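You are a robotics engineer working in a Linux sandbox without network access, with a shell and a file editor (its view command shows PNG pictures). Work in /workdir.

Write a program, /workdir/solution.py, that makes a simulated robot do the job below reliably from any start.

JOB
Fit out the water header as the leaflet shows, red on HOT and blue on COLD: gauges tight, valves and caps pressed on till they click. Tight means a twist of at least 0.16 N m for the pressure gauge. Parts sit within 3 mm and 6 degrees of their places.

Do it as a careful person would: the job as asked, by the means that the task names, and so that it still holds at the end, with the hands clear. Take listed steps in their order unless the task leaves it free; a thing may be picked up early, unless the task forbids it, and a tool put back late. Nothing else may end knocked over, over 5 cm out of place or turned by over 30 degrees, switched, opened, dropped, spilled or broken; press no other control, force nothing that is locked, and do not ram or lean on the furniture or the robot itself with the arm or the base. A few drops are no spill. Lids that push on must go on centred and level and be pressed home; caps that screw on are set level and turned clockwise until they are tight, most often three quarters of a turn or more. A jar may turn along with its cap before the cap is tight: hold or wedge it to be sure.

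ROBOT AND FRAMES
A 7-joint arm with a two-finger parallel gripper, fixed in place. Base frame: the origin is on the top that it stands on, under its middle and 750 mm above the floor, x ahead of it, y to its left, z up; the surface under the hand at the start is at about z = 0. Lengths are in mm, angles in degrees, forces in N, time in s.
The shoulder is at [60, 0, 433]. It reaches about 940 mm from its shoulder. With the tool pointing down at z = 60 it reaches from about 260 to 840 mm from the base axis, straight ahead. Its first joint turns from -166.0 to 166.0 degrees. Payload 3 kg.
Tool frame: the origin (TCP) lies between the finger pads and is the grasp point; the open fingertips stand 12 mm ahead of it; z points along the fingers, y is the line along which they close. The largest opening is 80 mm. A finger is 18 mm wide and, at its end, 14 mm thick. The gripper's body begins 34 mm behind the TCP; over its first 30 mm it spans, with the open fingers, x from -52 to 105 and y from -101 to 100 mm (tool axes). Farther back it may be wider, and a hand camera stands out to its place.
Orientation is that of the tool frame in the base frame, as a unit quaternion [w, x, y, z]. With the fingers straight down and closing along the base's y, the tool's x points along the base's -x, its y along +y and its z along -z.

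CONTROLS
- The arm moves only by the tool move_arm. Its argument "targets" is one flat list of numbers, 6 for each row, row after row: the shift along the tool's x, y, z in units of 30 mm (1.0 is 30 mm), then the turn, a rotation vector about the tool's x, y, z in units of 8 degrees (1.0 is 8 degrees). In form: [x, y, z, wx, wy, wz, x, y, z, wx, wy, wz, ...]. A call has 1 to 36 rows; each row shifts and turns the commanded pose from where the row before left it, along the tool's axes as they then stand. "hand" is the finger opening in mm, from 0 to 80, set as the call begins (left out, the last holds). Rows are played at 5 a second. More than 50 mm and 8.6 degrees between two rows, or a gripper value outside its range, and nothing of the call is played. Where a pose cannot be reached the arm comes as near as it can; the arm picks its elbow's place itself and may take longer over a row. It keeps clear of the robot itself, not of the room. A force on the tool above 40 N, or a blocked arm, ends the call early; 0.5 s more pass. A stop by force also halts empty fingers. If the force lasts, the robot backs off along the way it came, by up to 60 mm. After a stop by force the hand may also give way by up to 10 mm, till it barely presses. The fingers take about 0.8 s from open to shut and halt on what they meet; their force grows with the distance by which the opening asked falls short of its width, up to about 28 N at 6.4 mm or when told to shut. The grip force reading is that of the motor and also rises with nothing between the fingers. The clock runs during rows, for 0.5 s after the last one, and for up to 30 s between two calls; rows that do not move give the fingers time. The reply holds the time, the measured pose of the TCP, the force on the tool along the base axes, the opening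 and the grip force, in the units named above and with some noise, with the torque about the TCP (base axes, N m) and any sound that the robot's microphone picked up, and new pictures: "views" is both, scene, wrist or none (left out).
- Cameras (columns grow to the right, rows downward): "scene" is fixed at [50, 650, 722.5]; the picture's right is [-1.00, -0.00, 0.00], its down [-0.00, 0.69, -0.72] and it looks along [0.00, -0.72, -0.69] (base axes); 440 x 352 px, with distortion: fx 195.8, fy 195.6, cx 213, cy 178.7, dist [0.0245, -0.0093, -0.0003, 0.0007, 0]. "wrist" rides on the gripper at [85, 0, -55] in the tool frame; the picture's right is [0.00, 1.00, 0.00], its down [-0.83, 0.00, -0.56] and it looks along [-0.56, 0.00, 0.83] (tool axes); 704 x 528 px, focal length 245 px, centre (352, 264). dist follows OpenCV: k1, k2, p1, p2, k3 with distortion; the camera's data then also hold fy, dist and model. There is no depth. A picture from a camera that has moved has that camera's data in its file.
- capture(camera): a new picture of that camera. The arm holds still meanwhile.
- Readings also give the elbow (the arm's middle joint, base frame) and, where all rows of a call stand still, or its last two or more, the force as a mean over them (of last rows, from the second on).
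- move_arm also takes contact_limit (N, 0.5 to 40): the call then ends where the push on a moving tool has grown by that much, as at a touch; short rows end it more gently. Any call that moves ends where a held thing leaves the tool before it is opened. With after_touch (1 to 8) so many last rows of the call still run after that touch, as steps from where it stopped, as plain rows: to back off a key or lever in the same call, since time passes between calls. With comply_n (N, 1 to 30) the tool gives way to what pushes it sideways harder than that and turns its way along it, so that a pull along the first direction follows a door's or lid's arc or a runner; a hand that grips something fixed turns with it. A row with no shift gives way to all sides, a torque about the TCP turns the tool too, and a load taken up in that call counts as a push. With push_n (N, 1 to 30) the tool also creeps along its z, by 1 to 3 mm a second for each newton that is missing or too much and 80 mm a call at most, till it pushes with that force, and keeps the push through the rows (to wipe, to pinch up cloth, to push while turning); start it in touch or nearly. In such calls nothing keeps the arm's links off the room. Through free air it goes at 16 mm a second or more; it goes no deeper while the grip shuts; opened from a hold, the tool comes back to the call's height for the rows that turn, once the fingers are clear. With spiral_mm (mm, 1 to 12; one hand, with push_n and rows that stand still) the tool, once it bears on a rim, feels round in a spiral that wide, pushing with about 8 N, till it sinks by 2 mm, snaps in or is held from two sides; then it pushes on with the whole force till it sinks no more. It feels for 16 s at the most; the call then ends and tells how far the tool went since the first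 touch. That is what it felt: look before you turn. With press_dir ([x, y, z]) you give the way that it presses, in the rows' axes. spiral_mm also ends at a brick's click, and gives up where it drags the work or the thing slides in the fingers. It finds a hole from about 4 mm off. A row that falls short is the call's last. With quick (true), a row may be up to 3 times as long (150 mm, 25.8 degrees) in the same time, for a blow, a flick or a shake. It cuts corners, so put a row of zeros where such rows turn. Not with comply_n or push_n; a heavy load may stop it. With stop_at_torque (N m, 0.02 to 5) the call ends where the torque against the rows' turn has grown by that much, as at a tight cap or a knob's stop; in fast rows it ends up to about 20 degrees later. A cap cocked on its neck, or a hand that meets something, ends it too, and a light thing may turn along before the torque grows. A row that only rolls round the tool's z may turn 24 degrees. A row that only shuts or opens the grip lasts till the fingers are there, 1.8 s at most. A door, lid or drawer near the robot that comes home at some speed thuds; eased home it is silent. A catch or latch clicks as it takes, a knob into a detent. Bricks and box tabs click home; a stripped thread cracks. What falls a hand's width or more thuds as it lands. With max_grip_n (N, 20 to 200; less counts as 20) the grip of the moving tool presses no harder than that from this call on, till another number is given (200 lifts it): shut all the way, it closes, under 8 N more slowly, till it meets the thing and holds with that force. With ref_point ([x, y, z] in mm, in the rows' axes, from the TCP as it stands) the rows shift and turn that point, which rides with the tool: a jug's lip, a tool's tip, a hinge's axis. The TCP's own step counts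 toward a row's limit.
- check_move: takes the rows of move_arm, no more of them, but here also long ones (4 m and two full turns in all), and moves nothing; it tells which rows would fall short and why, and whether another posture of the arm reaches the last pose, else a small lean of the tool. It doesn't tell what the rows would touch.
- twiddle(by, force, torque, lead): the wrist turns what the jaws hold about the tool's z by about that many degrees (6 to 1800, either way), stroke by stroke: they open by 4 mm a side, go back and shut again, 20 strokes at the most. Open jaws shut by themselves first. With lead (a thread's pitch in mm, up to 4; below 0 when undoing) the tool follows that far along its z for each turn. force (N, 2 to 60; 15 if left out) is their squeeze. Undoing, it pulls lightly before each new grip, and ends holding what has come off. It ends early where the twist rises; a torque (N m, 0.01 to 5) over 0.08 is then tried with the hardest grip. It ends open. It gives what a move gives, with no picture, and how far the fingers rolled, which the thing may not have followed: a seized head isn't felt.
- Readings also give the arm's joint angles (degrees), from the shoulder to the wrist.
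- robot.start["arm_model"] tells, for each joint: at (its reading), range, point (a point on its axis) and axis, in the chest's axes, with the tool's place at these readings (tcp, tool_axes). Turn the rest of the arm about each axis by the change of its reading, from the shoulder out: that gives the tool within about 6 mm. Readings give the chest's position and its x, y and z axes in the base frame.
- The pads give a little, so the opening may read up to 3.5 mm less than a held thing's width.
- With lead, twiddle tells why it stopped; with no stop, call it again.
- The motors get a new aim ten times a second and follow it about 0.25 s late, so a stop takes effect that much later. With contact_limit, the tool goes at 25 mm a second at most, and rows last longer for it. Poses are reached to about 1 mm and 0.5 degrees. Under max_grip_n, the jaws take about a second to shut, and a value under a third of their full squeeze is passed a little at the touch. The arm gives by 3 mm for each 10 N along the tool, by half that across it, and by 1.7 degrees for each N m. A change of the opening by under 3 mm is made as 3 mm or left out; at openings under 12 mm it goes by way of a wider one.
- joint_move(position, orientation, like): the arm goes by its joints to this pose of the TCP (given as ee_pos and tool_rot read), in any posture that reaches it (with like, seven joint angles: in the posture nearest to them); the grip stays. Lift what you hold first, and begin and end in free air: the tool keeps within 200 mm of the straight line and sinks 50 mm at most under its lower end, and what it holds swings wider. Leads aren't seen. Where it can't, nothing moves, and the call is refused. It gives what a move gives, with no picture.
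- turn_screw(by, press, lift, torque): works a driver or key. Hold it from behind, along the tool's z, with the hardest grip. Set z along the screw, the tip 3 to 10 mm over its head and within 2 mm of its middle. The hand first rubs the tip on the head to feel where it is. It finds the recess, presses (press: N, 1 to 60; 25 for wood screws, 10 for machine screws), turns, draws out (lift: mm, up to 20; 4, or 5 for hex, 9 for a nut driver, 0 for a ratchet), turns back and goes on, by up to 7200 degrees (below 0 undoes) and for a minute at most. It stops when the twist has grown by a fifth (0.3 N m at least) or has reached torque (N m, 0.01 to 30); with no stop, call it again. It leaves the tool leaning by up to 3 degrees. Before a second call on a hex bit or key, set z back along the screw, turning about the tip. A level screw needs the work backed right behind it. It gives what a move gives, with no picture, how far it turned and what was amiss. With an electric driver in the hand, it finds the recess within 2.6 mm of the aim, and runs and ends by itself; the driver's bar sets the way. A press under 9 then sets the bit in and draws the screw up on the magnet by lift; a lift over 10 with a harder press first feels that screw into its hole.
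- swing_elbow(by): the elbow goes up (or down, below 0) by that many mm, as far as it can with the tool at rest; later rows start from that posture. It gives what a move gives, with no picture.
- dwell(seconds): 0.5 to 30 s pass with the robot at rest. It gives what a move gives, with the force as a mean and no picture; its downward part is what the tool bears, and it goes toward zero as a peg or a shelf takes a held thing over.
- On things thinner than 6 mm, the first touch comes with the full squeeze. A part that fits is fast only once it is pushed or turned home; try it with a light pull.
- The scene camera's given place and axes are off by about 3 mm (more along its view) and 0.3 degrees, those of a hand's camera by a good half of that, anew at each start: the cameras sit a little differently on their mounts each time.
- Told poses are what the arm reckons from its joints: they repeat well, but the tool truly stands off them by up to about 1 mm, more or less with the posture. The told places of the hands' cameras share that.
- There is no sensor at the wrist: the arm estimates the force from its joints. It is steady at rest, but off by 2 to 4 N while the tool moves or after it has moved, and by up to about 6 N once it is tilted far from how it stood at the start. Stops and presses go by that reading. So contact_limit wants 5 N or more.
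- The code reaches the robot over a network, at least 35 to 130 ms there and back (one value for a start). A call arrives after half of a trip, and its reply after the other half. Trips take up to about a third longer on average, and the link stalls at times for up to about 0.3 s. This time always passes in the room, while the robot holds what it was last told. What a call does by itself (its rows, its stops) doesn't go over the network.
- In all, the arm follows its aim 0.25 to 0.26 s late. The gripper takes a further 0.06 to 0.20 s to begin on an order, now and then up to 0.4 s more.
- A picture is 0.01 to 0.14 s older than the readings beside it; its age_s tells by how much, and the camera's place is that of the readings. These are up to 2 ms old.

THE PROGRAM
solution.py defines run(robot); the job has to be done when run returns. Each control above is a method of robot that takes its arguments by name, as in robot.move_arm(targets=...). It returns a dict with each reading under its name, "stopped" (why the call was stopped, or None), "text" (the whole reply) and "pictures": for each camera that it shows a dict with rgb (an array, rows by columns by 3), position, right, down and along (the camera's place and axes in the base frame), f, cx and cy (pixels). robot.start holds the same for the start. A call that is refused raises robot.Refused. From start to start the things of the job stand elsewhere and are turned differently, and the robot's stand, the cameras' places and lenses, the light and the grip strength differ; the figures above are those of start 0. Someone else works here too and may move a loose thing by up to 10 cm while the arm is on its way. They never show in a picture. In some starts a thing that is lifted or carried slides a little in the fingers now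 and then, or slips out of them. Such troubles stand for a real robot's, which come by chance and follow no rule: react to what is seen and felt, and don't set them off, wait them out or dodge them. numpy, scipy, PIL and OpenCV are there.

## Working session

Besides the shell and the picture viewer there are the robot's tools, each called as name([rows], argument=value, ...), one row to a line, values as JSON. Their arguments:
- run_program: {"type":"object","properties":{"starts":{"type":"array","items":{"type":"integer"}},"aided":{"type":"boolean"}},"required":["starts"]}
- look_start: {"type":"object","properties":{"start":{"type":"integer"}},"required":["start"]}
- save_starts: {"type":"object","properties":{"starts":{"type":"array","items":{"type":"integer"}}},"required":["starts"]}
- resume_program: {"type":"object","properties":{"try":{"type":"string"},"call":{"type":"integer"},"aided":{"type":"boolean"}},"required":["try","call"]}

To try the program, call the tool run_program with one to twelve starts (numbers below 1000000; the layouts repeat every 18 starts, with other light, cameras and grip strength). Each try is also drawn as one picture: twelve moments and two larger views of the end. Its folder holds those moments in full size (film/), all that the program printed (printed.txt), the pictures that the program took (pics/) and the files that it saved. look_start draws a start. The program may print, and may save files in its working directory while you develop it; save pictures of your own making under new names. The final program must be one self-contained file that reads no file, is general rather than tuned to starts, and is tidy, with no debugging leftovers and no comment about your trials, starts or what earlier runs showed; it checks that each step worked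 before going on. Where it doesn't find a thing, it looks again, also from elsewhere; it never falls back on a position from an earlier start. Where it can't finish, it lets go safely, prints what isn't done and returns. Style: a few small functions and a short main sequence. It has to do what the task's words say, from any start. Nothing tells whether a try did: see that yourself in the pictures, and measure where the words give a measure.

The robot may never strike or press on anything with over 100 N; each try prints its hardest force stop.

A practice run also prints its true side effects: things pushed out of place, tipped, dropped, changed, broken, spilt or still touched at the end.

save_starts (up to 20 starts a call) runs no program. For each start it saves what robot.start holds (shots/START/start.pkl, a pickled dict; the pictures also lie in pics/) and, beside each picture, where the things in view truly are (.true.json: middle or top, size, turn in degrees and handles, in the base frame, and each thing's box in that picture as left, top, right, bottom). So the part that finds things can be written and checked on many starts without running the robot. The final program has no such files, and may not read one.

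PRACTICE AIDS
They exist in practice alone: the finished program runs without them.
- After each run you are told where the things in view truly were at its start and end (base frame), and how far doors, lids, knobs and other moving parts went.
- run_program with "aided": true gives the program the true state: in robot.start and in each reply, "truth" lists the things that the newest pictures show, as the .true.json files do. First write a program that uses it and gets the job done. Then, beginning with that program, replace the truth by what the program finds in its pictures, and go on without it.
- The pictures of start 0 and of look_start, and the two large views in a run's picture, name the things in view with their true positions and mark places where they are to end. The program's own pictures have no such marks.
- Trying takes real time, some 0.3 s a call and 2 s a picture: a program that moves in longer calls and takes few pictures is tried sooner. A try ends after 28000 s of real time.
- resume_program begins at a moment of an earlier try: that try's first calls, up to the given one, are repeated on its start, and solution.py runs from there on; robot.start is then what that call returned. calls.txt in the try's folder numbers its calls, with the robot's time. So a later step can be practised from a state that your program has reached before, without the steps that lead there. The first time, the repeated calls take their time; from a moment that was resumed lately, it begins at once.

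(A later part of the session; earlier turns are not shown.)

```bash
cd /workdir; cat src/a_base.py src/b_shapes.py src/c_models.py
```

```text
"""Fit out the water header: gauges, valves, pipe stubs and test caps, in the leaflet's order.

Lengths are mm, angles degrees. Poses are 4x4 matrices in the base frame. A part's own z runs
from its foot to its top; a valve's lever points along its own x.
"""
import contextlib
import copy
import functools
import itertools

import cv2
import numpy as np
from scipy.spatial import cKDTree
from scipy.spatial.transform import Rotation

X, Y, Z = np.eye(3)


# ---------------------------------------------------------------- geometry

def pose(at=(0, 0, 0), turn=(0, 0, 0)):
    """The pose at a point, turned by a rotation vector."""
    T = np.eye(4)
    T[:3, :3] = cv2.Rodrigues(np.radians(np.asarray(turn, float)))[0]
    T[:3, 3] = at
    return T


def inverse(T):
    out = np.eye(4)
    out[:3, :3] = T[:3, :3].T
    out[:3, 3] = -T[:3, 3] @ T[:3, :3]
    return out


def apply(T, points):
    return np.asarray(points, float) @ T[:3, :3].T + T[:3, 3]


def shifted(T, by):
    return pose(by) @ T


def unit(v):
    return v / np.maximum(np.linalg.norm(v, axis=-1, keepdims=True), 1e-9)


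def heading(v):
    return np.degrees(np.arctan2(v[1], v[0]))


def towards(angle):
    return np.array([np.cos(np.radians(angle)), np.sin(np.radians(angle)), 0.0])


def angle_between(a, b):
    return np.degrees(np.arccos(np.clip(unit(a) @ unit(b), -1, 1)))


def turn_between(A, B):
    """The rotation vector, in A's axes, that turns A into B."""
    return Rotation.from_matrix(A[:3, :3].T @ B[:3, :3]).as_rotvec(degrees=True)


def alike(A, B, shift, turn):
    return np.linalg.norm((A - B)[:3, 3]) < shift and np.linalg.norm(turn_between(A, B)) < turn


def spaced(path, step, turn=8.0):
    """The path with poses put in, so that none is more than a step or a turn from the one before."""
    out = [path[0]]
    for A, B in zip(path, path[1:]):
        shift, swing = B[:3, 3] - A[:3, 3], turn_between(A, B)
        n = int(max(np.linalg.norm(shift) / step, np.linalg.norm(swing) / turn)) + 1
        out += [shifted(A @ pose(turn=swing * t), shift * t) for t in np.arange(1, n + 1) / n]
    return out


def wrapped(angle):
    return (angle + 180) % 360 - 180


def hand_pose(at, yaw, pitch=0.0, roll=0.0):
    """Fingers down, the camera looking towards yaw; pitch swings the fingers that way."""
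    return pose(at, Z * yaw) @ pose(turn=X * roll) @ pose(turn=Y * (180 - pitch))


# ---------------------------------------------------------------- shapes

PAINTS = RED, BLUE, BRASS, COPPER, WOOD, BLACK, WHITE, BORE = range(8)
NOTHING = -1


class Piece:
    """A convex solid of one paint between two polygons."""

    def __init__(self, paint, foot, top):
        self.paint, n = paint, len(foot)
        self.corners = np.vstack([foot, top])
        self.middle = self.corners.mean(0)
        self.radius = np.linalg.norm(self.corners - self.middle, axis=1).max()
        after = np.roll(np.arange(n), -1)
        end = unit(np.cross(top[1] - top[0], top[2] - top[1]))
        self.normals = np.vstack([unit(np.cross(foot[after] - foot, top - foot)), -end, end])
        self.offsets = (self.normals * np.vstack([foot, foot[:1], top[:1]])).sum(1)
        self.edges = [edge for i, j in enumerate(after) for edge in
                      ((foot[i], foot[j], i, n), (top[i], top[j], i, n + 1), (foot[j], top[j], i, j))]
        self.faces = [(foot[i], foot[j], top[j], top[i]) for i, j in enumerate(after)]
        for ring in (foot, top):
            self.faces += [(ring[i], ring[j], ring.mean(0), ring.mean(0)) for i, j in enumerate(after)]
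        self.face_normals = self.normals[np.r_[0:n, [n] * n, [n + 1] * n]]

    def contains(self, points):
        return (points @ self.normals.T < self.offsets).all(-1)


def drum(paint, z0, z1, r0, r1=None, at=np.eye(4), sides=24):
    angles = np.arange(sides) * 2 * np.pi / sides
    ring = np.c_[np.cos(angles), np.sin(angles), 0 * angles] * (1 + (np.pi / sides) ** 2 / 6)
    return Piece(paint, apply(at, ring * r0 + Z * z0), apply(at, ring * (r1 or r0) + Z * z1))


def block(paint, xs, ys, zs):
    ring = np.array([[xs[i], ys[j], 0.0] for i, j in ((0, 0), (1, 0), (1, 1), (0, 1))])
    return Piece(paint, ring + Z * zs[0], ring + Z * zs[1])


def taper(foot, top, at=np.eye(4)):
    """A solid between two level rectangles, each given as (xs, ys, z)."""
    return Piece(WHITE, *(apply(at, block(WHITE, xs, ys, (z, z + 1)).corners[:4]) for xs, ys, z in (foot, top)))


class Shape:
    """Pieces joined into one thing, with points spread along its edges and over its skin.
    Its creases are rings (z, radius) that show from close by, though the paint does not change there."""

    def __init__(self, pieces, edge_step=1.5, skin_step=4.0, dots=110, creases=()):
        self.pieces = pieces
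        self.creases = np.array([np.r_[towards(a) * r + Z * z, towards(a + 90)]
                                 for z, r in creases for a in range(0, 360, 8)]).reshape(-1, 6)
        edges, skin = [], []
        for piece in pieces:
            for a, b, i, j in piece.edges:
                n = max(1, round(np.linalg.norm(b - a) / edge_step))
                edges += [np.r_[a + (b - a) * t, unit(b - a), piece.normals[i], piece.normals[j],
                                piece.middle, piece.paint] for t in (np.arange(n) + 0.5) / n]
            for (a, b, c, d), normal in zip(piece.faces, piece.face_normals):
                area = np.linalg.norm(np.cross(c - a, d - b)) / 2
                m, n = (max(1, round(np.linalg.norm(side) / skin_step)) for side in (b - a, d - a))
                for s, t in itertools.product((np.arange(m) + 0.5) / m, (np.arange(n) + 0.5) / n):
                    point = (a + (b - a) * s) * (1 - t) + (d + (c - d) * s) * t
                    share = area / (m * n) * (2 * (1 - t) if (c == d).all() else 1)
                    skin.append(np.r_[point, normal, share, piece.paint])
        self.edges, skin = np.array(edges), np.array(skin)
        self.skin = skin[~self.contains(skin[:, :3] + 0.3 * skin[:, 3:6])]
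        sharp = (self.edges[:, 6:9] * self.edges[:, 9:12]).sum(1) < 0.6
        self.points = np.vstack([self.skin[:, :3], self.edges[sharp, :3][::2]])
        area = np.cumsum(self.skin[:, 6])
        self.dots = self.skin[np.searchsorted(area, (np.arange(dots) + 0.5) / dots * area[-1])]
        self.dots[:, 6] = area[-1] / dots

    def contains(self, points):
        return np.any([piece.contains(points) for piece in self.pieces], axis=0)

    def cast(self, eye, points):
        """Paint first met by the rays from eye through points, and where (1 at the point)."""
        rays = points - eye
        paint, reach = np.full(len(rays), NOTHING), np.full(len(rays), np.inf)
        for p in self.pieces:
            near = np.linalg.norm(np.cross(unit(rays), p.middle - eye), axis=1) < p.radius
            near = np.flatnonzero(near)
            slope = rays[near] @ p.normals.T + 1e-12
            t = (p.offsets - p.normals @ eye) / slope
            enter, leave = np.where(slope < 0, t, 0).max(1), np.where(slope > 0, t, np.inf).min(1)
            hit = (enter < leave) & (enter < reach[near])
            paint[near[hit]], reach[near[hit]] = p.paint, enter[hit]
        return paint, reach

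    def outline(self, eye, focal):
        """Seen borders between paints: points, outward directions, inner and outer paints."""
        sight = self.edges[:, :3] - eye
        e = self.edges[(sight * self.edges[:, 6:9]).sum(1) * (sight * self.edges[:, 9:12]).sum(1) < 0]
        points, paint = e[:, :3], e[:, 15].astype(int)
        out = unit(np.cross(e[:, 3:6], points - eye))
        out *= np.sign((out * (points - e[:, 12:15])).sum(1, keepdims=True))
        far = np.linalg.norm(points - eye, axis=1)
        pixel = out * far[:, None] / focal
        _, reach = self.cast(eye, points + 0.1 * pixel)
        inner, outer = self.cast(eye, points - pixel)[0], self.cast(eye, points + 1.5 * pixel)[0]
        seen = (inner == paint) & (outer != paint) & (paint != BORE) & (outer != BORE) & ((1 - reach) * far < 1.0)
        sight = self.creases[:, :3] - eye
        own, reach = self.cast(eye, self.creases[:, :3])
        shows = (abs(1 - reach) * far.mean() < 0.6) & (far.mean() < 0.9 * focal)
        creases = self.creases[:, :3], unit(np.cross(self.creases[:, 3:], sight)), own, own
        return [np.concatenate([a[seen], b[shows]]) for a, b in zip((points, out, paint, outer), creases)]


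# ---------------------------------------------------------------- the things of the job

# The header's frame: origin between the middle spigots, x towards the gauges, y towards HOT.
SPIGOT_TOP, NIPPLE_TOP, NIPPLE_X, SPIGOT_XS = 72.5, 68.0, 165.0, (-75.0, 0.0, 75.0)
ROW_Y = {RED: 42.0, BLUE: -42.0}
BOARD = block(WOOD, (-139.7, 239.3), (-84.7, 84.7), (0, 18.1))
BENCH_X, BENCH_Y = (-545, 645), (-545, 150)


def header_shape():
    pieces = [BOARD]
    for paint, y in ROW_Y.items():
        along, nipple = pose((0, y, 36.2), Y * 90), pose((NIPPLE_X, y, 0))
        pieces += [drum(COPPER, *size, at=along)
                   for size in ((-121, 216, 13.1), (-121.1, -109.2, 14.6), (204.1, 216.1, 14.6))]
        pieces += [block(paint, xs, (y - 16.8, y + 16.8), (18, 50.7)) for xs in ((-45.2, -30.8), (96.8, 139.3))]
        pieces += [drum(BRASS, 42, 56.5, 11.4, at=nipple), drum(BRASS, 56.5, NIPPLE_TOP, 5.8, at=nipple)]
        for spigot in (pose((x, y, 0)) for x in SPIGOT_XS):
            pieces += [drum(COPPER, 42, 56.5, 11.4, at=spigot), drum(COPPER, 56.5, SPIGOT_TOP, 7.7, at=spigot)]
    return Shape(pieces, 3, 6, 600)


HEADER = header_shape()
LEAFLET_X = -165
LEAFLET = Shape([taper(((-290, 280), (0, 30), 0), ((-290, 280), (150, 180), 260))], 3, 10)
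# The hand comes down from above, so what overhangs counts as solid all the way down.
BACK_SIGN = Shape([block(WHITE, (138, 568), (134, 200), (0, 5)), block(WHITE, (136, 568), (176, 330), (0, 260))]
                  + [taper(((x - 7, x + 7), (138, 180), 0), ((x - 7, x + 7), (176, 180), 95)) for x in (225, 479)], 3, 12)
SACK_TRUCK = Shape([block(BLACK, (-730, -665), (-260, -30), (0, 425))], 3, 12)
MAST = np.array([-150.0, 180.0, 0.0])
ROBOT_STAND = Shape([block(BLACK, (-204, 151), (-134, 219), (0, 104)), drum(WHITE, 100, 330, 75, at=pose(X * 60), sides=16),
                     drum(WHITE, 100, 850, 28, at=pose(MAST), sides=12)], 3, 10)


class Kind:
    """A sort of thing: its shape, the ways it rests (tilt, roll), its width between the pads,
    where along it they may hold it, and the tilt from which it still comes to stand."""

    def __init__(self, name, paint, pieces, stances, width=0.0, holds=(), sway=0.0, creases=()):
        self.name, self.paint, self.stances, self.width, self.holds = name, paint, stances, width, holds
        self.shape, self.sway = Shape(pieces, creases=creases), sway
        self.corners = np.vstack([piece.corners for piece in pieces])
        self.length = self.corners[:, 2].max()
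        self.middle = Z * self.length / 2


def valve(name, paint):
    profile = ((8.4, 12.7), (15.5, 12.7), (21.4, 13.65), (32.7, 13.65), (38.7, 12.7), (52.1, 12.7))
    pieces = [drum(paint, z0, z1, r0, r1) for (z0, r0), (z1, r1) in zip(profile, profile[1:])]
    pieces += [drum(BRASS, 0, 1, 12.7, 13.7), drum(BRASS, 1, 8.4, 13.7), drum(BLACK, 52.1, 57, 11.85),
               drum(paint, 12, 18, 4, at=pose(Z * 28, Y * 90), sides=12),
               block(paint, (17.5, 24.3), (-3.1, 3.1), (14.9, 41.5))]
    return Kind(name, paint, pieces, ((90, 65), (90, -65), (0, 0), (180, 0)), 25, (48.5, 50, 51.5, 5), 10,
                ((0, 9.6), (57, 9.8)))


def stub(name, paint):
    return Kind(name, paint, [drum(paint, 0, 80, 7.85)], ((0, 0), (90, 0)), 16, (69, 40, 11), 6,
                ((0, 5.7), (20.7, 7.85), (24.2, 7.85), (80, 5.7)))


VALVES = {RED: valve("red valve", RED), BLUE: valve("blue valve", BLUE)}
STUBS = {RED: stub("red stub", RED), BLUE: stub("blue stub", BLUE)}
CAP = Kind("cap", BRASS, [drum(BORE, -0.05, 0.5, 9), drum(BLACK, 0, 5.1, 12), drum(BRASS, 5.1, 24.2, 12.9),
                          drum(BRASS, 24.2, 27.2, 12.9, 10)],
           ((0, 0), (90, 0), (180, 0)), 26, (16.5, 11), 20, ((0, 9), (17.6, 12.9), (24.2, 12.9), (27.2, 10)))
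GAUGE = Kind("gauge", WHITE, [drum(BRASS, 0, 17.3, 12), drum(BLACK, 17.3, 19.3, 21.5, 24.5), drum(BLACK, 19.3, 37.8, 24.55),
                              drum(BLACK, 37.8, 38.7, 24.55, 22.8), drum(WHITE, 38.3, 38.8, 22.1)],
             ((0, 0), (57, 0), (90, 0), (180, 0)), 50, (28.3,), 17)
RACK = Kind("rack", WOOD, [block(WOOD, (-75, 75), (-25, 25), (0, 24))], ((0, 0),), 50)
HOLES = ((-50, 0, 5), (0, 0, 5), (50, 0, 5))
KIT = {VALVES[RED]: 3, VALVES[BLUE]: 3, CAP: 6, GAUGE: 2, RACK: 2, STUBS[RED]: 3, STUBS[BLUE]: 3}
VALVE_SEAT, STUB_SEAT, CAP_SEAT, GAUGE_SEAT = 56.5, 94.5, 156.0, 56.0


class Step:
    """A part, its seat on the header, the height of the mouth that leads to the seat, and the height
    under which the part's foot is surely past the rim. A stub's step knows that of its cap."""

    def __init__(self, kind, seat, mouth, place, cap=None):
        self.kind, self.seat, self.mouth, self.cap, self.name = kind, seat, mouth, cap, f"{kind.name} on {place}"
        self.entered = mouth - (1.2 if kind in VALVES.values() else 0.4 * (mouth - seat[2, 3]))


def steps(header):
    """The steps in the leaflet's order."""
    sides = {RED: "HOT", BLUE: "COLD"}
    gauges = [Step(GAUGE, header @ pose((NIPPLE_X, y, GAUGE_SEAT)), NIPPLE_TOP, sides[p]) for p, y in ROW_Y.items()]
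    valves, stubs, caps = [], [], []
    for paint, (n, x) in itertools.product(ROW_Y, enumerate(SPIGOT_XS, 1)):
        at, place = header @ pose((x, ROW_Y[paint], 0)), f"{sides[paint]} outlet {n}"
        valves.append(Step(VALVES[paint], at @ pose(Z * VALVE_SEAT, -Z * 90), SPIGOT_TOP, place))
        caps.append(Step(CAP, at @ pose(Z * CAP_SEAT), STUB_SEAT + STUBS[paint].length, place))
        stubs.append(Step(STUBS[paint], at @ pose(Z * STUB_SEAT), VALVE_SEAT + VALVES[paint].length, place, caps[-1]))
    return gauges + valves + stubs + caps
```

```bash
cd /workdir; cat src/d_vision.py
```

```text
# ---------------------------------------------------------------- seeing

CAMERA_IN_TOOL = pose((85, 0, -55)) @ pose(turn=-Y * 34.22) @ pose(turn=Z * 90)
PAD_Z = 3.7


def ramp(value, zero, one):
    return np.clip((value - zero) / (one - zero), 0, 1)


def grey_of(pictures):
    """The colour that grey things have in these pictures."""
    colours = np.vstack([p["rgb"][::6, ::6].reshape(-1, 3) for p in pictures]) + 0.5
    colours = colours[(colours.min(1) > 0.65 * colours.max(1)) & (abs(colours.max(1) - 140) < 105)]
    return np.median(colours / colours.mean(1, keepdims=True), 0)


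def paint_maps(rgb):
    """How much each pixel looks like each paint, from 0 to 255."""
    hue, sat, val = cv2.split(cv2.cvtColor(cv2.GaussianBlur(rgb, (0, 0), 0.7), cv2.COLOR_RGB2HSV))
    hue = (hue + 60) % 360 - 60
    lit = ramp(val, 0.04, 0.10)
    around = cv2.resize(cv2.medianBlur((val[::4, ::4] * 255).astype(np.uint8), 41), val.shape[::-1]) / 255

    def band(low, high, soft):
        return ramp(hue, low - soft, low + soft) * ramp(hue, high + soft, high - soft) * lit

    red = band(-25, 11, 3) * ramp(sat, 0.22, 0.5)
    blue = band(200, 245, 10) * ramp(sat, 0.18, 0.42)
    brass = np.maximum(band(31, 65, 3) * ramp(sat, 0.42, 0.58), band(44, 68, 3) * ramp(sat, 0.15, 0.25) * ramp(val, 0.6, 0.8))
    copper = band(11, 28, 3) * ramp(sat, 0.4, 0.52)
    wood = band(24, 44, 3) * ramp(sat, 0.11, 0.19) * ramp(sat, 0.62, 0.5)
    black = ramp(val / (around + 0.01), 0.8, 0.5) * np.maximum(ramp(sat, 0.4, 0.25), ramp(val, 0.16, 0.1))
    white = ramp(val / (around + 0.01), 0.9, 1.25) * ramp(sat, 0.2, 0.1)
    return np.uint8([255 * paint + 0.5 for paint in (red, blue, brass, copper, wood, black, white, np.maximum(brass, black))])


def finger_pieces(gap):
    """The pads and the fingers, in the tool frame."""
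    def level(side, x, y0, y1, z):
        y0, y1 = sorted((side * (gap / 2 + y0), side * (gap / 2 + y1)))
        return np.array([[-x, y0, z], [x, y0, z], [x, y1, z], [-x, y1, z]], float)

    pieces = []
    for side in (-1, 1):
        pieces += [Piece(BLACK, level(side, 9, 0, 8, -5), level(side, 9, 0, 8, 12)),
                   Piece(WHITE, level(side, 9, 8, 14, -5), level(side, 9, 8, 14, 12)),
                   Piece(WHITE, level(side, 10.5, 16, 26.5, -25), level(side, 9, 7, 15, -5)),
                   Piece(WHITE, level(side, 10.5, 9, 26.5, -36), level(side, 10.5, 9, 26.5, -25))]
    return pieces


class View:
    """One picture of the hand's camera; mount is that camera's offset from its told place."""

    def __init__(self, picture, gap, grey, mount=np.eye(4)):
        self.rgb = np.minimum(picture["rgb"] / (255 * grey), 1).astype(np.float32)
        self.focal, self.centre = picture["f"], np.array([picture["cx"], picture["cy"]]) - 0.5
        self.told = pose(picture["position"])
        self.told[:3, :3] = Rotation.from_matrix(
            np.c_[picture["right"], picture["down"], picture["along"]]).as_matrix()
        self.tool, self.gap = self.told @ inverse(CAMERA_IN_TOOL), gap
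        self.paints = paint_maps(self.rgb)
        self.set_mount(mount)

    def set_mount(self, mount):
        """clear is where the hand does not hide the room; open is what no known thing explains."""
        self.camera = self.told @ mount
        hand = np.zeros(self.rgb.shape[:2], np.uint8)
        for piece in finger_pieces(self.gap) + [block(WHITE, (-24, 24), (-101, 101), (-64, -34))]:
            cv2.fillConvexPoly(hand, self.hull(piece, self.tool), 1, shift=3)
        hand[[0, -1]] = hand[:, [0, -1]] = 1
        self.clear = 1 - cv2.dilate(hand, np.ones((5, 5))).astype(np.float32)
        self.open = self.clear.copy()

    def paint(self, paint, window=...):
        return self.paints[paint][window] / np.float32(255)

    def paint_at(self, paint, pixels):
        return sample(self.paints[paint], pixels) / np.float32(255)

    def hide(self, shape, T):
        """Take out the pixels of a thing that stands in front of what is sought."""
        mask = np.zeros(self.rgb.shape[:2], np.uint8)
        for piece in shape.pieces:
            cv2.fillConvexPoly(mask, self.hull(piece, T), 1, shift=3)
        free = 1 - cv2.dilate(mask, np.ones((9, 9)))
        self.clear, self.open = self.clear * free, self.open * free

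    def colourless(self):
        """This view with all that is red or blue closed, since it may stand in front of what is sought."""
        view = copy.copy(self)
        view.open = self.open * (cv2.dilate(self.paint(RED) + self.paint(BLUE), np.ones((3, 3))) < 0.3)
        return view

    def hull(self, piece, T):
        """The piece's outline in eighths of a pixel."""
        corners = np.clip(self.project(apply(T, piece.corners)), -3000, 3000)
        return cv2.convexHull(np.round(8 * corners).astype(np.int32))[:, 0]

    def window(self, hulls):
        corners = np.vstack(hulls) // 8
        low, high = (np.clip(c, 0, self.rgb.shape[1::-1]) for c in (corners.min(0) - 7, corners.max(0) + 8))
        return low.astype(np.int32), np.s_[low[1]:high[1], low[0]:high[0]]

    def explain(self, shape, T):
        """Close the pixels that show this thing."""
        for piece in shape.pieces:
            hull = self.hull(piece, T)
            low, window = self.window([hull])
            mask = np.zeros(self.open[window].shape, np.uint8)
            if mask.size:
                cv2.fillConvexPoly(mask, hull - 8 * low, 1, shift=3)
                mask = cv2.dilate(mask, np.ones((5, 5))) & (self.paint(piece.paint, window) > 0.3)
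                self.open[window] *= 1 - cv2.dilate(mask, np.ones((3, 3)))

    def cover(self, kind, T):
        """Pixels that show the thing's paints, open pixels that should, all of its pixels, and spill."""
        eye = apply(inverse(T), self.camera[:3, 3])
        pieces = sorted(kind.shape.pieces, key=lambda p: -np.linalg.norm(p.middle - eye))
        hulls = [self.hull(piece, T) for piece in pieces]
        low, window = self.window(hulls)
        free = self.open[window]
        if not free.size or apply(inverse(self.camera) @ T, kind.corners)[:, 2].min() < 10:
            return np.zeros(4)
        label = np.zeros(free.shape, np.uint8)
        for piece, hull in zip(pieces, hulls):
            cv2.fillConvexPoly(label, hull - 8 * low, piece.paint + 1, shift=3)
        paints, inside = {piece.paint: self.paint(piece.paint, window) * free for piece in pieces}, np.minimum(label, 1)
        shown = sum(paints[paint][label == paint + 1].sum() for paint in paints)
        rim = cv2.dilate(inside, np.ones((9, 9))) - cv2.dilate(inside, np.ones((3, 3)))
        due, whole = (free * inside).sum(), cv2.contourArea(cv2.convexHull(np.vstack(hulls))) / 64
        return np.array([shown, due, whole, due * (paints[kind.paint] * rim).sum() / (rim.sum() + 1)])

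    def project(self, points):
        p = apply(inverse(self.camera), points)
        return self.centre + self.focal * p[..., :2] / np.maximum(p[..., 2:], 1.0)

    def on_level(self, pixels, z):
        """Where the rays through pixels come down to a height."""
        pixels = (np.asarray(pixels, float) - self.centre) / self.focal
        rays = pixels @ self.camera[:3, :2].T + self.camera[:3, 2]
        return self.camera[:3, 3] + rays * (z - self.camera[2, 3]) / np.minimum(rays[..., 2:], -1e-3)


def sample(image, pixels):
    """The image's values at pixels (rows by columns by 2); zero outside."""
    return cv2.remap(image, np.clip(pixels, -9, 9999).astype(np.float32), None, cv2.INTER_LINEAR)


def sample_paints(view, paints, pixels):
    out = np.zeros(pixels.shape[:2], np.float32)
    for paint in set(paints) - {NOTHING}:
        out[paints == paint] = view.paint_at(paint, pixels[paints == paint])
    return out


def find_borders(view, shape, T, reach):
    """Seek the shape's borders within reach pixels of where pose T puts them."""
    points, out, inner, outer = shape.outline(apply(inverse(T), view.camera[:3, 3]), view.focal)
    pixels = view.project(apply(T, points))
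    seen = sample(view.clear, pixels[None])[0] > 0.99
    points, out, inner, outer, pixels = (a[seen] for a in (points, out, inner, outer, pixels))
    if not len(points):
        return points, pixels, pixels, np.zeros(0)
    normal = unit(view.project(apply(T, points + 0.1 * out)) - pixels)
    along = np.cross(out, points - apply(inverse(T), view.camera[:3, 3]))
    along = unit(view.project(apply(T, points + 0.1 * unit(along))) - pixels)
    normal = unit(normal - along * (normal * along).sum(1, keepdims=True))
    steps = np.arange(-2 * reach - 6, 2 * reach + 7) / 2
    line = pixels[:, None] + normal[:, None] * steps[None, :, None]
    colour = sum(sample(view.rgb, line + along[:, None] * k) for k in (-1, 0, 1)) / 3
    change = np.zeros(line.shape[:2])
    change[:, 1:-1] = np.linalg.norm(colour[:, 2:] - colour[:, :-2], axis=2)
    own, other = sample_paints(view, inner, line), sample_paints(view, outer, line)
    likely = np.roll(own, 4, 1) * (1 - np.roll(own, -4, 1))
    likely *= np.where(outer[:, None] == NOTHING, 1, 0.3 + 0.7 * np.roll(other, -4, 1))
    likely[inner == outer] = 0.7
    score = change * likely * np.exp(-0.5 * (steps / reach) ** 2) * (abs(steps) <= reach)
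    rows, best = np.arange(len(points))[:, None], score.argmax(1)[:, None]
    near = np.clip(best + np.arange(-2, 3), 0, len(steps) - 1)
    near = np.clip(near[rows, change[rows, near].argmax(1)[:, None]] + np.arange(-3, 4), 0, len(steps) - 1)
    peak = np.maximum(change[rows, near] - 0.5 * change[rows, near].max(1, keepdims=True), 0) + 1e-9
    found = pixels + normal * ((peak * steps[near]).sum(1) / peak.sum(1))[:, None]
    return points, found, normal, ramp(score.max(1), 0.008, 0.04)


def nudged(T, frame, step):
    """T after a shift and a turn (six numbers) in the axes and about the origin of frame."""
    return frame @ pose(step[:3], step[3:]) @ inverse(frame) @ T


def misfit(view, borders, T):
    """Pixels by which the shape at T misses the borders found, weighted."""
    points, found, normal, weight = borders
    return np.sqrt(weight) * ((view.project(apply(T, points)) - found) * normal).sum(1)


def agreement(view, shape, T):
    """The share of the shape's outline that the view shows within a pixel of where T puts it."""
    points, found, normal, weight = find_borders(view, shape, T, 4)
    return weight[abs(misfit(view, (points, found, normal, 1), T)) < 1].sum() / (len(points) + 10)


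def adjust(views, shape, placed, slack, reaches):
    """The step, of about slack at most, with which placed(view, step) lays the shape on its borders."""
    step, slack = np.zeros(len(slack)), np.array(slack, float)
    for reach in reaches:
        borders = [find_borders(view, shape, placed(view, step * slack), reach) for view in views]

        def misses(s):
            return np.concatenate([misfit(v, b, placed(v, s * slack)) for v, b in zip(views, borders)])

        for _ in range(3):
            miss = misses(step)
            slope = np.array([misses(step + 1e-3 * e) - miss for e in np.eye(len(step))]) / 1e-3
            trusted = slope / (1 + (4 * miss / reach) ** 2)
            step -= np.linalg.solve(trusted @ slope.T + np.eye(len(step)), trusted @ miss + step)
    return step * slack


def fit(views, shape, guess, frame, slack, reaches=(8, 4, 2, 2)):
    """The pose near guess that the views show; slack is given in frame's axes."""
    return nudged(guess, frame, adjust(views, shape, lambda _, s: nudged(guess, frame, s), slack, reaches))


def calibrate(views, header):
    """The header's pose and the camera's mount, from views in which the camera sits as told."""
    def level(s):
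        return header @ pose((s[0], s[1], 0), Z * s[2])

    def placed(view, s):
        return view.camera @ inverse(view.told @ pose(s[3:6], s[6:])) @ level(s)

    step = adjust(views, HEADER, placed, (5, 5, 1, 1, 1, 1.5, 0.1, 0.1, 0.1), (8, 5, 3, 2, 2))
    return level(step), pose(step[3:6], step[6:])


def match(views, shape, poses):
    """A quick test of many poses: the open pixels that show the shape's paints, and those that should."""
    dots, poses = shape.dots, np.array(poses)
    points = (poses[:, :3, :3] @ dots[:, :3].T + poses[:, :3, 3:]).transpose(2, 0, 1)
    normals = (poses[:, :3, :3] @ dots[:, 3:6].T).transpose(2, 0, 1)
    shown, due = np.zeros(len(poses)), np.zeros(len(poses))
    for view in views:
        back = view.camera[:3, 3] - points
        depth = np.maximum(-back @ view.camera[:3, 2], 1)
        pixels = view.project(points)
        area = dots[0, 6] * np.maximum(np.einsum("ijk,ijk->ij", normals, back), 0) * view.focal ** 2 / depth ** 3
        area *= sample(view.open, pixels) * (depth > 20)
        shown += (area * sample_paints(view, dots[:, 7].astype(int), pixels)).sum(0)
        due += area.sum(0)
    return shown, due


def spots(view, paint, z, least):
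    """Middles, at height z, of the patches of a paint that cover at least so many square mm."""
    mask = (view.paint(paint) * view.clear > 0.5).astype(np.uint8)
    _, _, stats, middles = cv2.connectedComponentsWithStats(cv2.morphologyEx(mask, cv2.MORPH_OPEN, np.ones((2, 2))))
    places = view.on_level(middles[1:], z)
    depth = (places - view.camera[:3, 3]) @ view.camera[:3, 2]
    area = stats[1:, cv2.CC_STAT_AREA] * (depth / view.focal) ** 2
    return places[(area > least) & (area < 12000) & (np.linalg.norm(places, axis=1) < 1000)]


def level_frame(T):
    return pose(T[:3, 3])


def find_header(views):
    """The header's pose from a red and a blue clamp side by side, or None."""
    guesses = []
    for view in views:
        for red, blue in itertools.product(spots(view, RED, 48, 250), spots(view, BLUE, 48, 250)):
            if 60 < np.linalg.norm(red - blue) < 110:
                across = pose((red + blue) / 2 * [1, 1, 0], Z * (heading(red - blue) - 90))
                guesses += [across @ pose(turn=Z * turn) @ pose(-X * x)
                            for x in (117.5, -37.5) for turn in (-8, -4, 0, 4, 8)]
    if not guesses:
        return None
    shown, due = match(views, HEADER, guesses)
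    best = guesses[np.argmax(shown - 0.4 * due)]
    best = fit(views, HEADER, best, level_frame(best), (20, 20, 1, 0.01, 0.01, 5), (10, 6, 3, 2))
    shown, due = match(views, HEADER, [best])
    print("   header", shown, due, best[:3, 3])  #DBG
    return pose(best[:3, 3] * [1, 1, 0], Z * heading(best[:, 0])) if shown[0] > 0.4 * due[0] > 1000 else None


def find_leaflet(views, header):
    """The pose of the leaflet's foot, from the step in brightness along its lower edge."""
    strip = np.dstack(np.meshgrid(np.arange(-130, 131, 6.0), np.arange(-45, 45.0), 0))
    best, found = 0.3, header @ pose((LEAFLET_X, 105, 0))
    for turn in np.arange(-9, 9.1, 0.5):
        T, steps = header @ pose((LEAFLET_X, 140, 0), Z * turn), np.zeros(len(strip))
        for view in views:
            pixels = view.project(apply(T, strip))
            if sample(view.clear, pixels).min() > 0.9:
                light = np.log(sample(view.rgb, pixels).mean(2) + 0.02)
                steps += np.percentile(cv2.filter2D(light, -1, np.sign(np.arange(-5, 6))[:, None] / 5), 30, axis=1)
        if steps.max() > best:
            best, found = steps.max(), T @ pose(Y * (strip[steps.argmax(), 0, 1] - 7.5))
    return found
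```

```bash
cd /workdir; cat src/e_scene.py
```

```text
# ---------------------------------------------------------------- where the things are

class Thing:
    def __init__(self, kind, T):
        self.kind, self.pose = kind, T

    @property
    def centre(self):
        return apply(self.pose, self.kind.middle)

    @property
    def tilt(self):
        return angle_between(self.pose[:3, 2], Z)

    @property
    def on_end(self):
        return abs(self.tilt - 90) > 80

    @property
    def points(self):
        return apply(self.pose, self.kind.shape.points)

    @property
    def floor(self):
        """The height of what it rests on."""
        lowest = apply(self.pose, self.kind.corners)[:, 2].min()
        return lowest if lowest > 10 else 0.0


def resting(kind, turned, at):
    """The pose, turned as given, with the middle over a point and the lowest corner at its height."""
    T = shifted(turned, at - apply(turned, kind.middle))
    return shifted(T, Z * (at[2] - apply(T, kind.corners)[:, 2].min()))


def come_to_rest(thing):
    """A thing that was let go on the bench, in the stance that it will take."""
    kind, T = thing.kind, thing.pose
    tilt = min((tilt for tilt, _ in kind.stances), key=lambda tilt: abs(tilt - thing.tilt))
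    turned = pose(turn=unit(np.cross(Z, T[:3, 2])) * (tilt - thing.tilt)) @ T
    return Thing(kind, resting(kind, turned, thing.centre * [1, 1, 0]))


def best_views(views, thing, count=3):
    """The views that show most of the thing."""
    sizes = np.array([view.cover(thing.kind, thing.pose)[1] for view in views])
    return [views[i] for i in np.argsort(-sizes)[:count] if sizes[i] > max(30, 0.1 * sizes.max())]


def judge(views, thing):
    """The share of the thing's open pixels that bear it out, their number, and the share in sight."""
    covers = np.array([view.cover(thing.kind, thing.pose) for view in views]).reshape(-1, 4)
    shown, due, _, spill = covers.sum(0)
    return (shown - 0.5 * spill) / (due + 1), due, max(covers[:, 1] / (covers[:, 2] + 30), default=0)


def borne_out(views, thing, least):
    """Whether the views show a thing's paints, and its edges too, which tell it from a shadow or a look-alike."""
    share, _, in_sight = judge(views, thing)
    if share < 0.4 or in_sight < 0.3:
        return False
    edges = max(agreement(view, thing.kind.shape, thing.pose) for view in views)
    return edges > (0.25 if share > 0.85 else 0.4) and (share > least or share + edges > 1.05)


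def gone(views, thing):
    """Whether views from above, with all known things explained, show something else in the thing's place."""
    _, due, in_sight = judge([v for v in views if angle_between(v.camera[:3, 3] - thing.centre, Z) < 62], thing)
    return in_sight > 0.6 and due > 100


def find_lever(views, kind, T):
    """A valve's pose, rolled about its axis to where its lever shows."""
    def score(rolled):
        return sum(view.cover(kind, rolled)[:2] @ (1, -0.5) for view in views)

    return max((T @ pose(turn=Z * roll) for roll in range(0, 360, 12)), key=score)


def settle(views, thing, reaches=(8, 4, 2), rise=0.1):
    """Fit a thing's pose to the views; one that stands may be about rise higher or lower."""
    kind = thing.kind
    frame = pose(thing.centre, Z * heading(thing.pose[:, 2]))
    loose = len(views) > 1
    slack = (4, 4, rise, rise, rise, 8) if thing.on_end else (4, 4, 0.3 + loose, 10, 0.5 + 2 * loose, 6)
    if kind not in VALVES.values():
        return Thing(kind, fit(views, kind.shape, thing.pose, frame, slack, reaches))
    rough = fit(views, kind.shape, thing.pose, frame, slack, reaches[:1])
    fits = [Thing(kind, fit(views, kind.shape, T, frame, slack, reaches)) for T in (rough, find_lever(views, kind, rough))]
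    return max(fits, key=lambda fitted: sum(likeness(view, fitted) for view in views))


def climb(score, start, steps):
    """A local maximum of score, by ever smaller steps along each of the directions given."""
    best = score(start), start
    for scale in (1, 1, 0.5, 0.5, 0.25):
        for step in steps:
            best = max(best, *((score(s), s) for s in (best[1] + scale * step, best[1] - scale * step)), key=lambda b: b[0])
    return best[1]


def likeness(view, thing):
    """How well a close view bears a thing out, by its edges and by its paints."""
    return agreement(view, thing.kind.shape, thing.pose) + judge([view], thing)[0]


def find_in_hand(view, kind, held):
    """A held part's pose in the tool frame; it may have slid down or swung between the pads."""
    shape, pads, before = kind.shape, view.tool @ pose(Z * PAD_Z), view.tool @ held

    def slid(by):
        return nudged(before, pads, (by[0], 0, by[1], 0, by[2], 0))

    def score(by):
        return view.cover(kind, slid(by)) @ (1, -0.5, 0, 0)

    def merit(T):
        return likeness(view, Thing(kind, T)) - 0.04 * (T is not kept) - 0.04 * (angle_between(T[:3, 2], before[:3, 2]) > 2)

    best = kept = fit([view], shape, before, pads, (1, 0.3, 0.5, 0.3, 1, 3), (10, 5, 3, 2))
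    if agreement(view, shape, kept) < 0.8:
        ways = np.array([[2.5, 0, 0], [0, 3, 0], [0, 0, 6], [-2, 3, 0], [1, 0, -5], [1, 0, 5]])
        starts = [before] + [slid(climb(score, np.array([0, 3.0, swing]), ways)) for swing in range(-36, 37, 18)]
        fits = [fit([view], shape, T, pads, (4, 0.3, 4, 0.3, 6, 4), (10, 5, 3, 2, 2)) for T in starts]
        fits += [fit([view], shape, shifted(before, -Z * sunk), pads, (0.7, 0.3, 1.5, 0.3, 0.7, 3), (10, 5, 3, 2))
                 for sunk in (3, 6, 9, 12)]
        best = max([kept, *fits], key=merit)
    print("   held" if best is kept else "   SLID", kind.name, (inverse(pads) @ best @ inverse(before) @ pads)[:3, 3], turn_between(pads, best @ inverse(before) @ pads), round(merit(kept), 2), round(merit(best), 2))  #DBG
    return inverse(view.tool) @ best


def rivals(view, thing):
    """A thing in each of its stances, placed so that the view would show it where it shows this one."""
    kind, floor = thing.kind, Z * max(0, thing.points[:, 2].min())
    for tilt, roll in kind.stances:
        for yaw in range(0, 360, 20) if tilt % 180 else [0]:
            rival = Thing(kind, resting(kind, pose(turn=Z * yaw) @ pose(turn=Y * tilt) @ pose(turn=Z * roll), floor))
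            yield Thing(kind, shifted(rival.pose, view.on_level(view.project(thing.centre), rival.centre[2]) - rival.centre))


def propped(view, thing):
    """A lying thing, fitted freely, for one of its ends may rest on something."""
    frame = pose(thing.centre, Z * heading(thing.pose[:, 2]))
    T = fit([view], thing.kind.shape, thing.pose, frame, (6, 6, 8, 1, 10, 6), (12, 6, 3, 2))
    return Thing(thing.kind, shifted(T, Z * max(0, -apply(T, thing.kind.corners)[:, 2].min())))


def closer_look(view, thing):
    """The thing as a close view shows it; it may lie otherwise than it seemed to from afar."""
    def score(T):
        return view.cover(kind, T) @ (1, -0.5, 0, 0)

    kind, reaches = thing.kind, (12, 6, 3, 2)
    found, lying_stub = [settle([view], thing, reaches, 0.4)], kind in STUBS.values() and not thing.on_end
    if agreement(view, kind.shape, found[0].pose) < 0.62:
        by = climb(lambda by: score(shifted(thing.pose, by)), 0 * Z, 8 * np.array([X, Y, X + Y, X - Y]))
        others = [] if kind in STUBS.values() else sorted(rivals(view, thing), key=lambda rival: -score(rival.pose))
        others = [Thing(kind, shifted(thing.pose, by))] + others[:20 if kind is CAP else 8]
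        found += [settle([view], other, reaches) for other in others]
        found += [propped(view, other) for other in others if lying_stub]
    found += [Thing(kind, other.pose @ pose(Z * kind.length, Y * 180)) for other in found if lying_stub]
    print("   closer", round(likeness(view, found[0]), 2), round(max(likeness(view, t) for t in found), 2))  #DBG
    return max(found, key=lambda t: likeness(view, t) + 0.05 * (t is found[0]))


def find_on_seat(view, step):
    """The part that stands on a step's seat, at any depth from the mouth down, or None."""
    kind, fits = step.kind, []
    for rise in np.arange(0, step.mouth - step.seat[2, 3] + 2, 4):
        T = shifted(step.seat, Z * rise)
        if kind in VALVES.values():
            T = find_lever([view], kind, T)
        fits.append(fit([view], kind.shape, T, level_frame(T), (0.4, 0.4, 1.5, 0.7, 0.7, 8), (6, 3, 2)))
    thing = Thing(kind, max(fits, key=lambda T: agreement(view, kind.shape, T) - 0.004 * T[2, 3]))
    print("   on seat", round(judge([view], thing)[0], 2), round(judge([view], thing)[2], 2), round(agreement(view, kind.shape, thing.pose), 2))  #DBG
    return thing if likeness(view, thing) > 0.95 else None


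def header_near(view, header, seat):
    """The small shift by which a close view shows the header off its pose, as it bears on one seat."""
    return fit([view], HEADER, header, level_frame(seat), (1, 1, 1, 0.01, 0.01, 0.03), (4, 2, 2)) @ inverse(header)


def lean_of(view, header, step):
    """How far the top of a seated stub stands aside; it has some play in its valve."""
    seat = header_near(view, header, step.seat) @ step.seat
    seen = fit([view], step.kind.shape, seat, level_frame(seat), (0.2, 0.2, 0.2, 1.2, 1.2, 0.1))
    return apply(seen - seat, Z * step.kind.length) * [1, 1, 0]


def offset_of(view, header, seat):
    """How far a fitted cap stands aside from its place, as a view from above shows it."""
    seat = header_near(view, header, seat) @ seat
    return (fit([view], CAP.shape, seat, level_frame(seat), (2, 2, 0.3, 0.3, 0.3, 0.1)) - seat)[:3, 3] * [1, 1, 0]


def sits_home(thing, step):
    """Whether a part is seen down on its seat, as nearly as a view can tell, and a valve's lever where it belongs."""
    lever = angle_between(thing.pose[:3, 0], step.seat[:3, 0]) if step.kind in VALVES.values() else 0
    return (thing.pose - step.seat)[2, 3] < (2 if step.kind is GAUGE else 6 if step.cap else 4) and lever < 3


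class Scene:
    """The header, the parts fitted to it and the loose things on the bench."""

    def __init__(self, header, leaflet):
        self.header, self.fitted, self.loose, self.held, self.refuted = header, [], [], None, []
        self.furniture = np.vstack([apply(leaflet, LEAFLET.points), apply(header, BACK_SIGN.points),
                                    apply(header, SACK_TRUCK.points), ROBOT_STAND.points])
        self.grid = apply(header, np.dstack(np.meshgrid(np.arange(*BENCH_X, 4.0), np.arange(*BENCH_Y, 4.0), 0)))
        self.bench = ~ROBOT_STAND.contains(self.grid + 80 * Z)

    def obstacles(self, without):
        things = [thing.points for thing in self.fitted + self.loose if thing not in without]
        return np.vstack([self.furniture, apply(self.header, HEADER.points)] + things)

    def from_edges(self, points, margin):
        """The shifts that would take points so far from the bench's open edges."""
        points = apply(inverse(self.header), points)
        low, high = (BENCH_X[0] + margin, BENCH_Y[0] + margin, -np.inf), (BENCH_X[1] - margin, np.inf, np.inf)
        return (np.clip(points, low, high) - points) @ self.header[:3, :3].T

    def missing(self, kind):
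        return KIT[kind] - sum(thing.kind is kind for thing in self.fitted + self.loose + [self.held] if thing)

    def ground(self):
        """Points spread over the bench, and over the board and the racks where these cover it."""
        ground = self.grid.copy()
        racks = [(rack.pose, RACK.shape.pieces[0]) for rack in self.loose if rack.kind is RACK]
        for T, piece in [(self.header, BOARD), *racks]:
            ground[piece.contains(apply(inverse(T), self.grid + 5 * Z)), 2] = piece.corners[:, 2].max()
        return ground

    def seeds(self, views, paint, height, size):
        """Points of the ground over which the views show a paint at that height."""
        ground = self.ground()
        points, votes, weights = ground + Z * height, 0, 1e-3
        for view in views:
            pixels = view.project(points)
            weight = sample(view.open, pixels) * (300 / np.linalg.norm(points - view.camera[:3, 3], axis=2)) ** 4
            votes, weights = votes + weight * view.paint_at(paint, pixels), weights + weight
        votes = cv2.blur(votes / weights, (size, size)) * self.bench
        order = np.argsort(-votes, axis=None)[:min(600, (votes > 0.4).sum())]
        return ground.reshape(-1, 3)[order]

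    def guesses(self, views, kind, tilt, roll):
        """Likely things of one kind in one stance, no two of them at the same place."""
        headings = range(0, 360, 15) if tilt % 180 else range(0, 180, 10) if kind is RACK else (0,)
        turns = [resting(kind, pose(turn=Z * a) @ pose(turn=Y * tilt) @ pose(turn=Z * roll), 0 * Z) for a in headings]
        height = apply(turns[0], kind.middle)[2] if kind not in (GAUGE, RACK) else kind.length
        paint = BLACK if kind is GAUGE and tilt else kind.paint
        seeds = self.seeds(views, paint, height, 9 if kind in (GAUGE, RACK) else 3)
        poses = np.repeat([turns], len(seeds), axis=0)
        poses[..., :3, 3] += seeds[:, None]
        poses, found = poses.reshape(-1, 4, 4), []
        if len(poses):
            shown, due = np.hstack([match(views, kind.shape, poses[i:i + 500]) for i in range(0, len(poses), 500)])
            centres, score = poses[:, :3] @ np.r_[kind.middle, 1], (shown - 0.45 * due) * (due > 40)
            while score.max() > 0 and len(found) < 2 * self.missing(kind) + 1:
                found.append(Thing(kind, poses[score.argmax()]))
                score[np.linalg.norm(centres - found[-1].centre, axis=1) < max(20, kind.width)] = 0
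        return found

    def admit(self, views, things, least):
        """Enter the things that the views bear out, the best first, each pixel for one of them only."""
        def merit(thing):
            share, due, _ = judge(views, thing)
            return (share - 0.3) * due

        for thing in sorted(things, key=merit, reverse=True):
            dots = apply(thing.pose, thing.kind.shape.dots[:, :3])
            clash = any(other.kind.shape.contains(apply(inverse(other.pose), dots)).mean() > 0.33
                        for other in self.loose + self.fitted)
            if not clash and self.missing(thing.kind) > 0 and borne_out(views, thing, least):
                self.loose.append(thing)
                for view in views:
                    view.explain(thing.kind.shape, thing.pose)

    def credible(self, thing):
        """Whether a thing is on the bench, and not where close looks have found nothing time and again."""
        refuted = sum(np.linalg.norm(thing.centre - place) < 20 for place in self.refuted)
        return refuted < 3 and not self.from_edges(thing.centre, 3).any()

    def seek(self, views, kind, usual):
        """Seek things of a kind: as they are laid out, or else in any stance."""
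        if kind is RACK:
            views = [view.colourless() for view in views]
        if kind in STUBS.values():
            holes = [rack.pose @ pose(hole) for rack in self.loose if rack.kind is RACK for hole in HOLES]
            self.admit(views, [Thing(kind, hole) for hole in holes], 0.55)
        stances = kind.stances if not usual else kind.stances[:2 if kind in VALVES.values() else kind not in STUBS.values()]
        things = [thing for stance in stances if self.missing(kind) > 0 for thing in self.guesses(views, kind, *stance)]
        if kind is RACK:
            things = [Thing(kind, thing.pose @ pose(X * by)) for thing in things for by in range(-24, 25, 12)]
        things = [settle(best, thing) for thing in things if (best := best_views(views, thing))]
        self.admit(views, filter(self.credible, things), 0.65 if usual else 0.6)

    def explain(self, views):
        for view in views:
            view.explain(HEADER, self.header)
            view.explain(ROBOT_STAND, np.eye(4))
            for thing in self.fitted + self.loose:
                view.explain(thing.kind.shape, thing.pose)

    def update(self, views):
        """Forget the things that are no longer where they were, and seek those that are missing."""
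        self.explain(views)
        self.loose = [thing for thing in self.loose if not gone(views, thing)]
        for usual, kind in itertools.product((True, False), KIT):
            if self.missing(kind) > 0:
                self.seek(views, kind, usual)
                self.explain(views if kind is RACK else [])

    def recheck(self, view, thing):
        """Update the scene from a close view; returns the thing as it is now, if it is still about there."""
        self.loose.remove(thing)
        self.explain([view])
        self.admit([view], [closer_look(view, thing)], 0.6)
        self.update([view])
        near = [t for t in self.loose if t.kind is thing.kind and np.linalg.norm(t.centre - thing.centre) < 20]
        self.refuted += [] if near else [thing.centre]
        return next((t for t in near if np.linalg.norm(t.centre - thing.centre) < 5
                     and angle_between(t.pose[:3, 2], thing.pose[:3, 2]) < 12), None)
```

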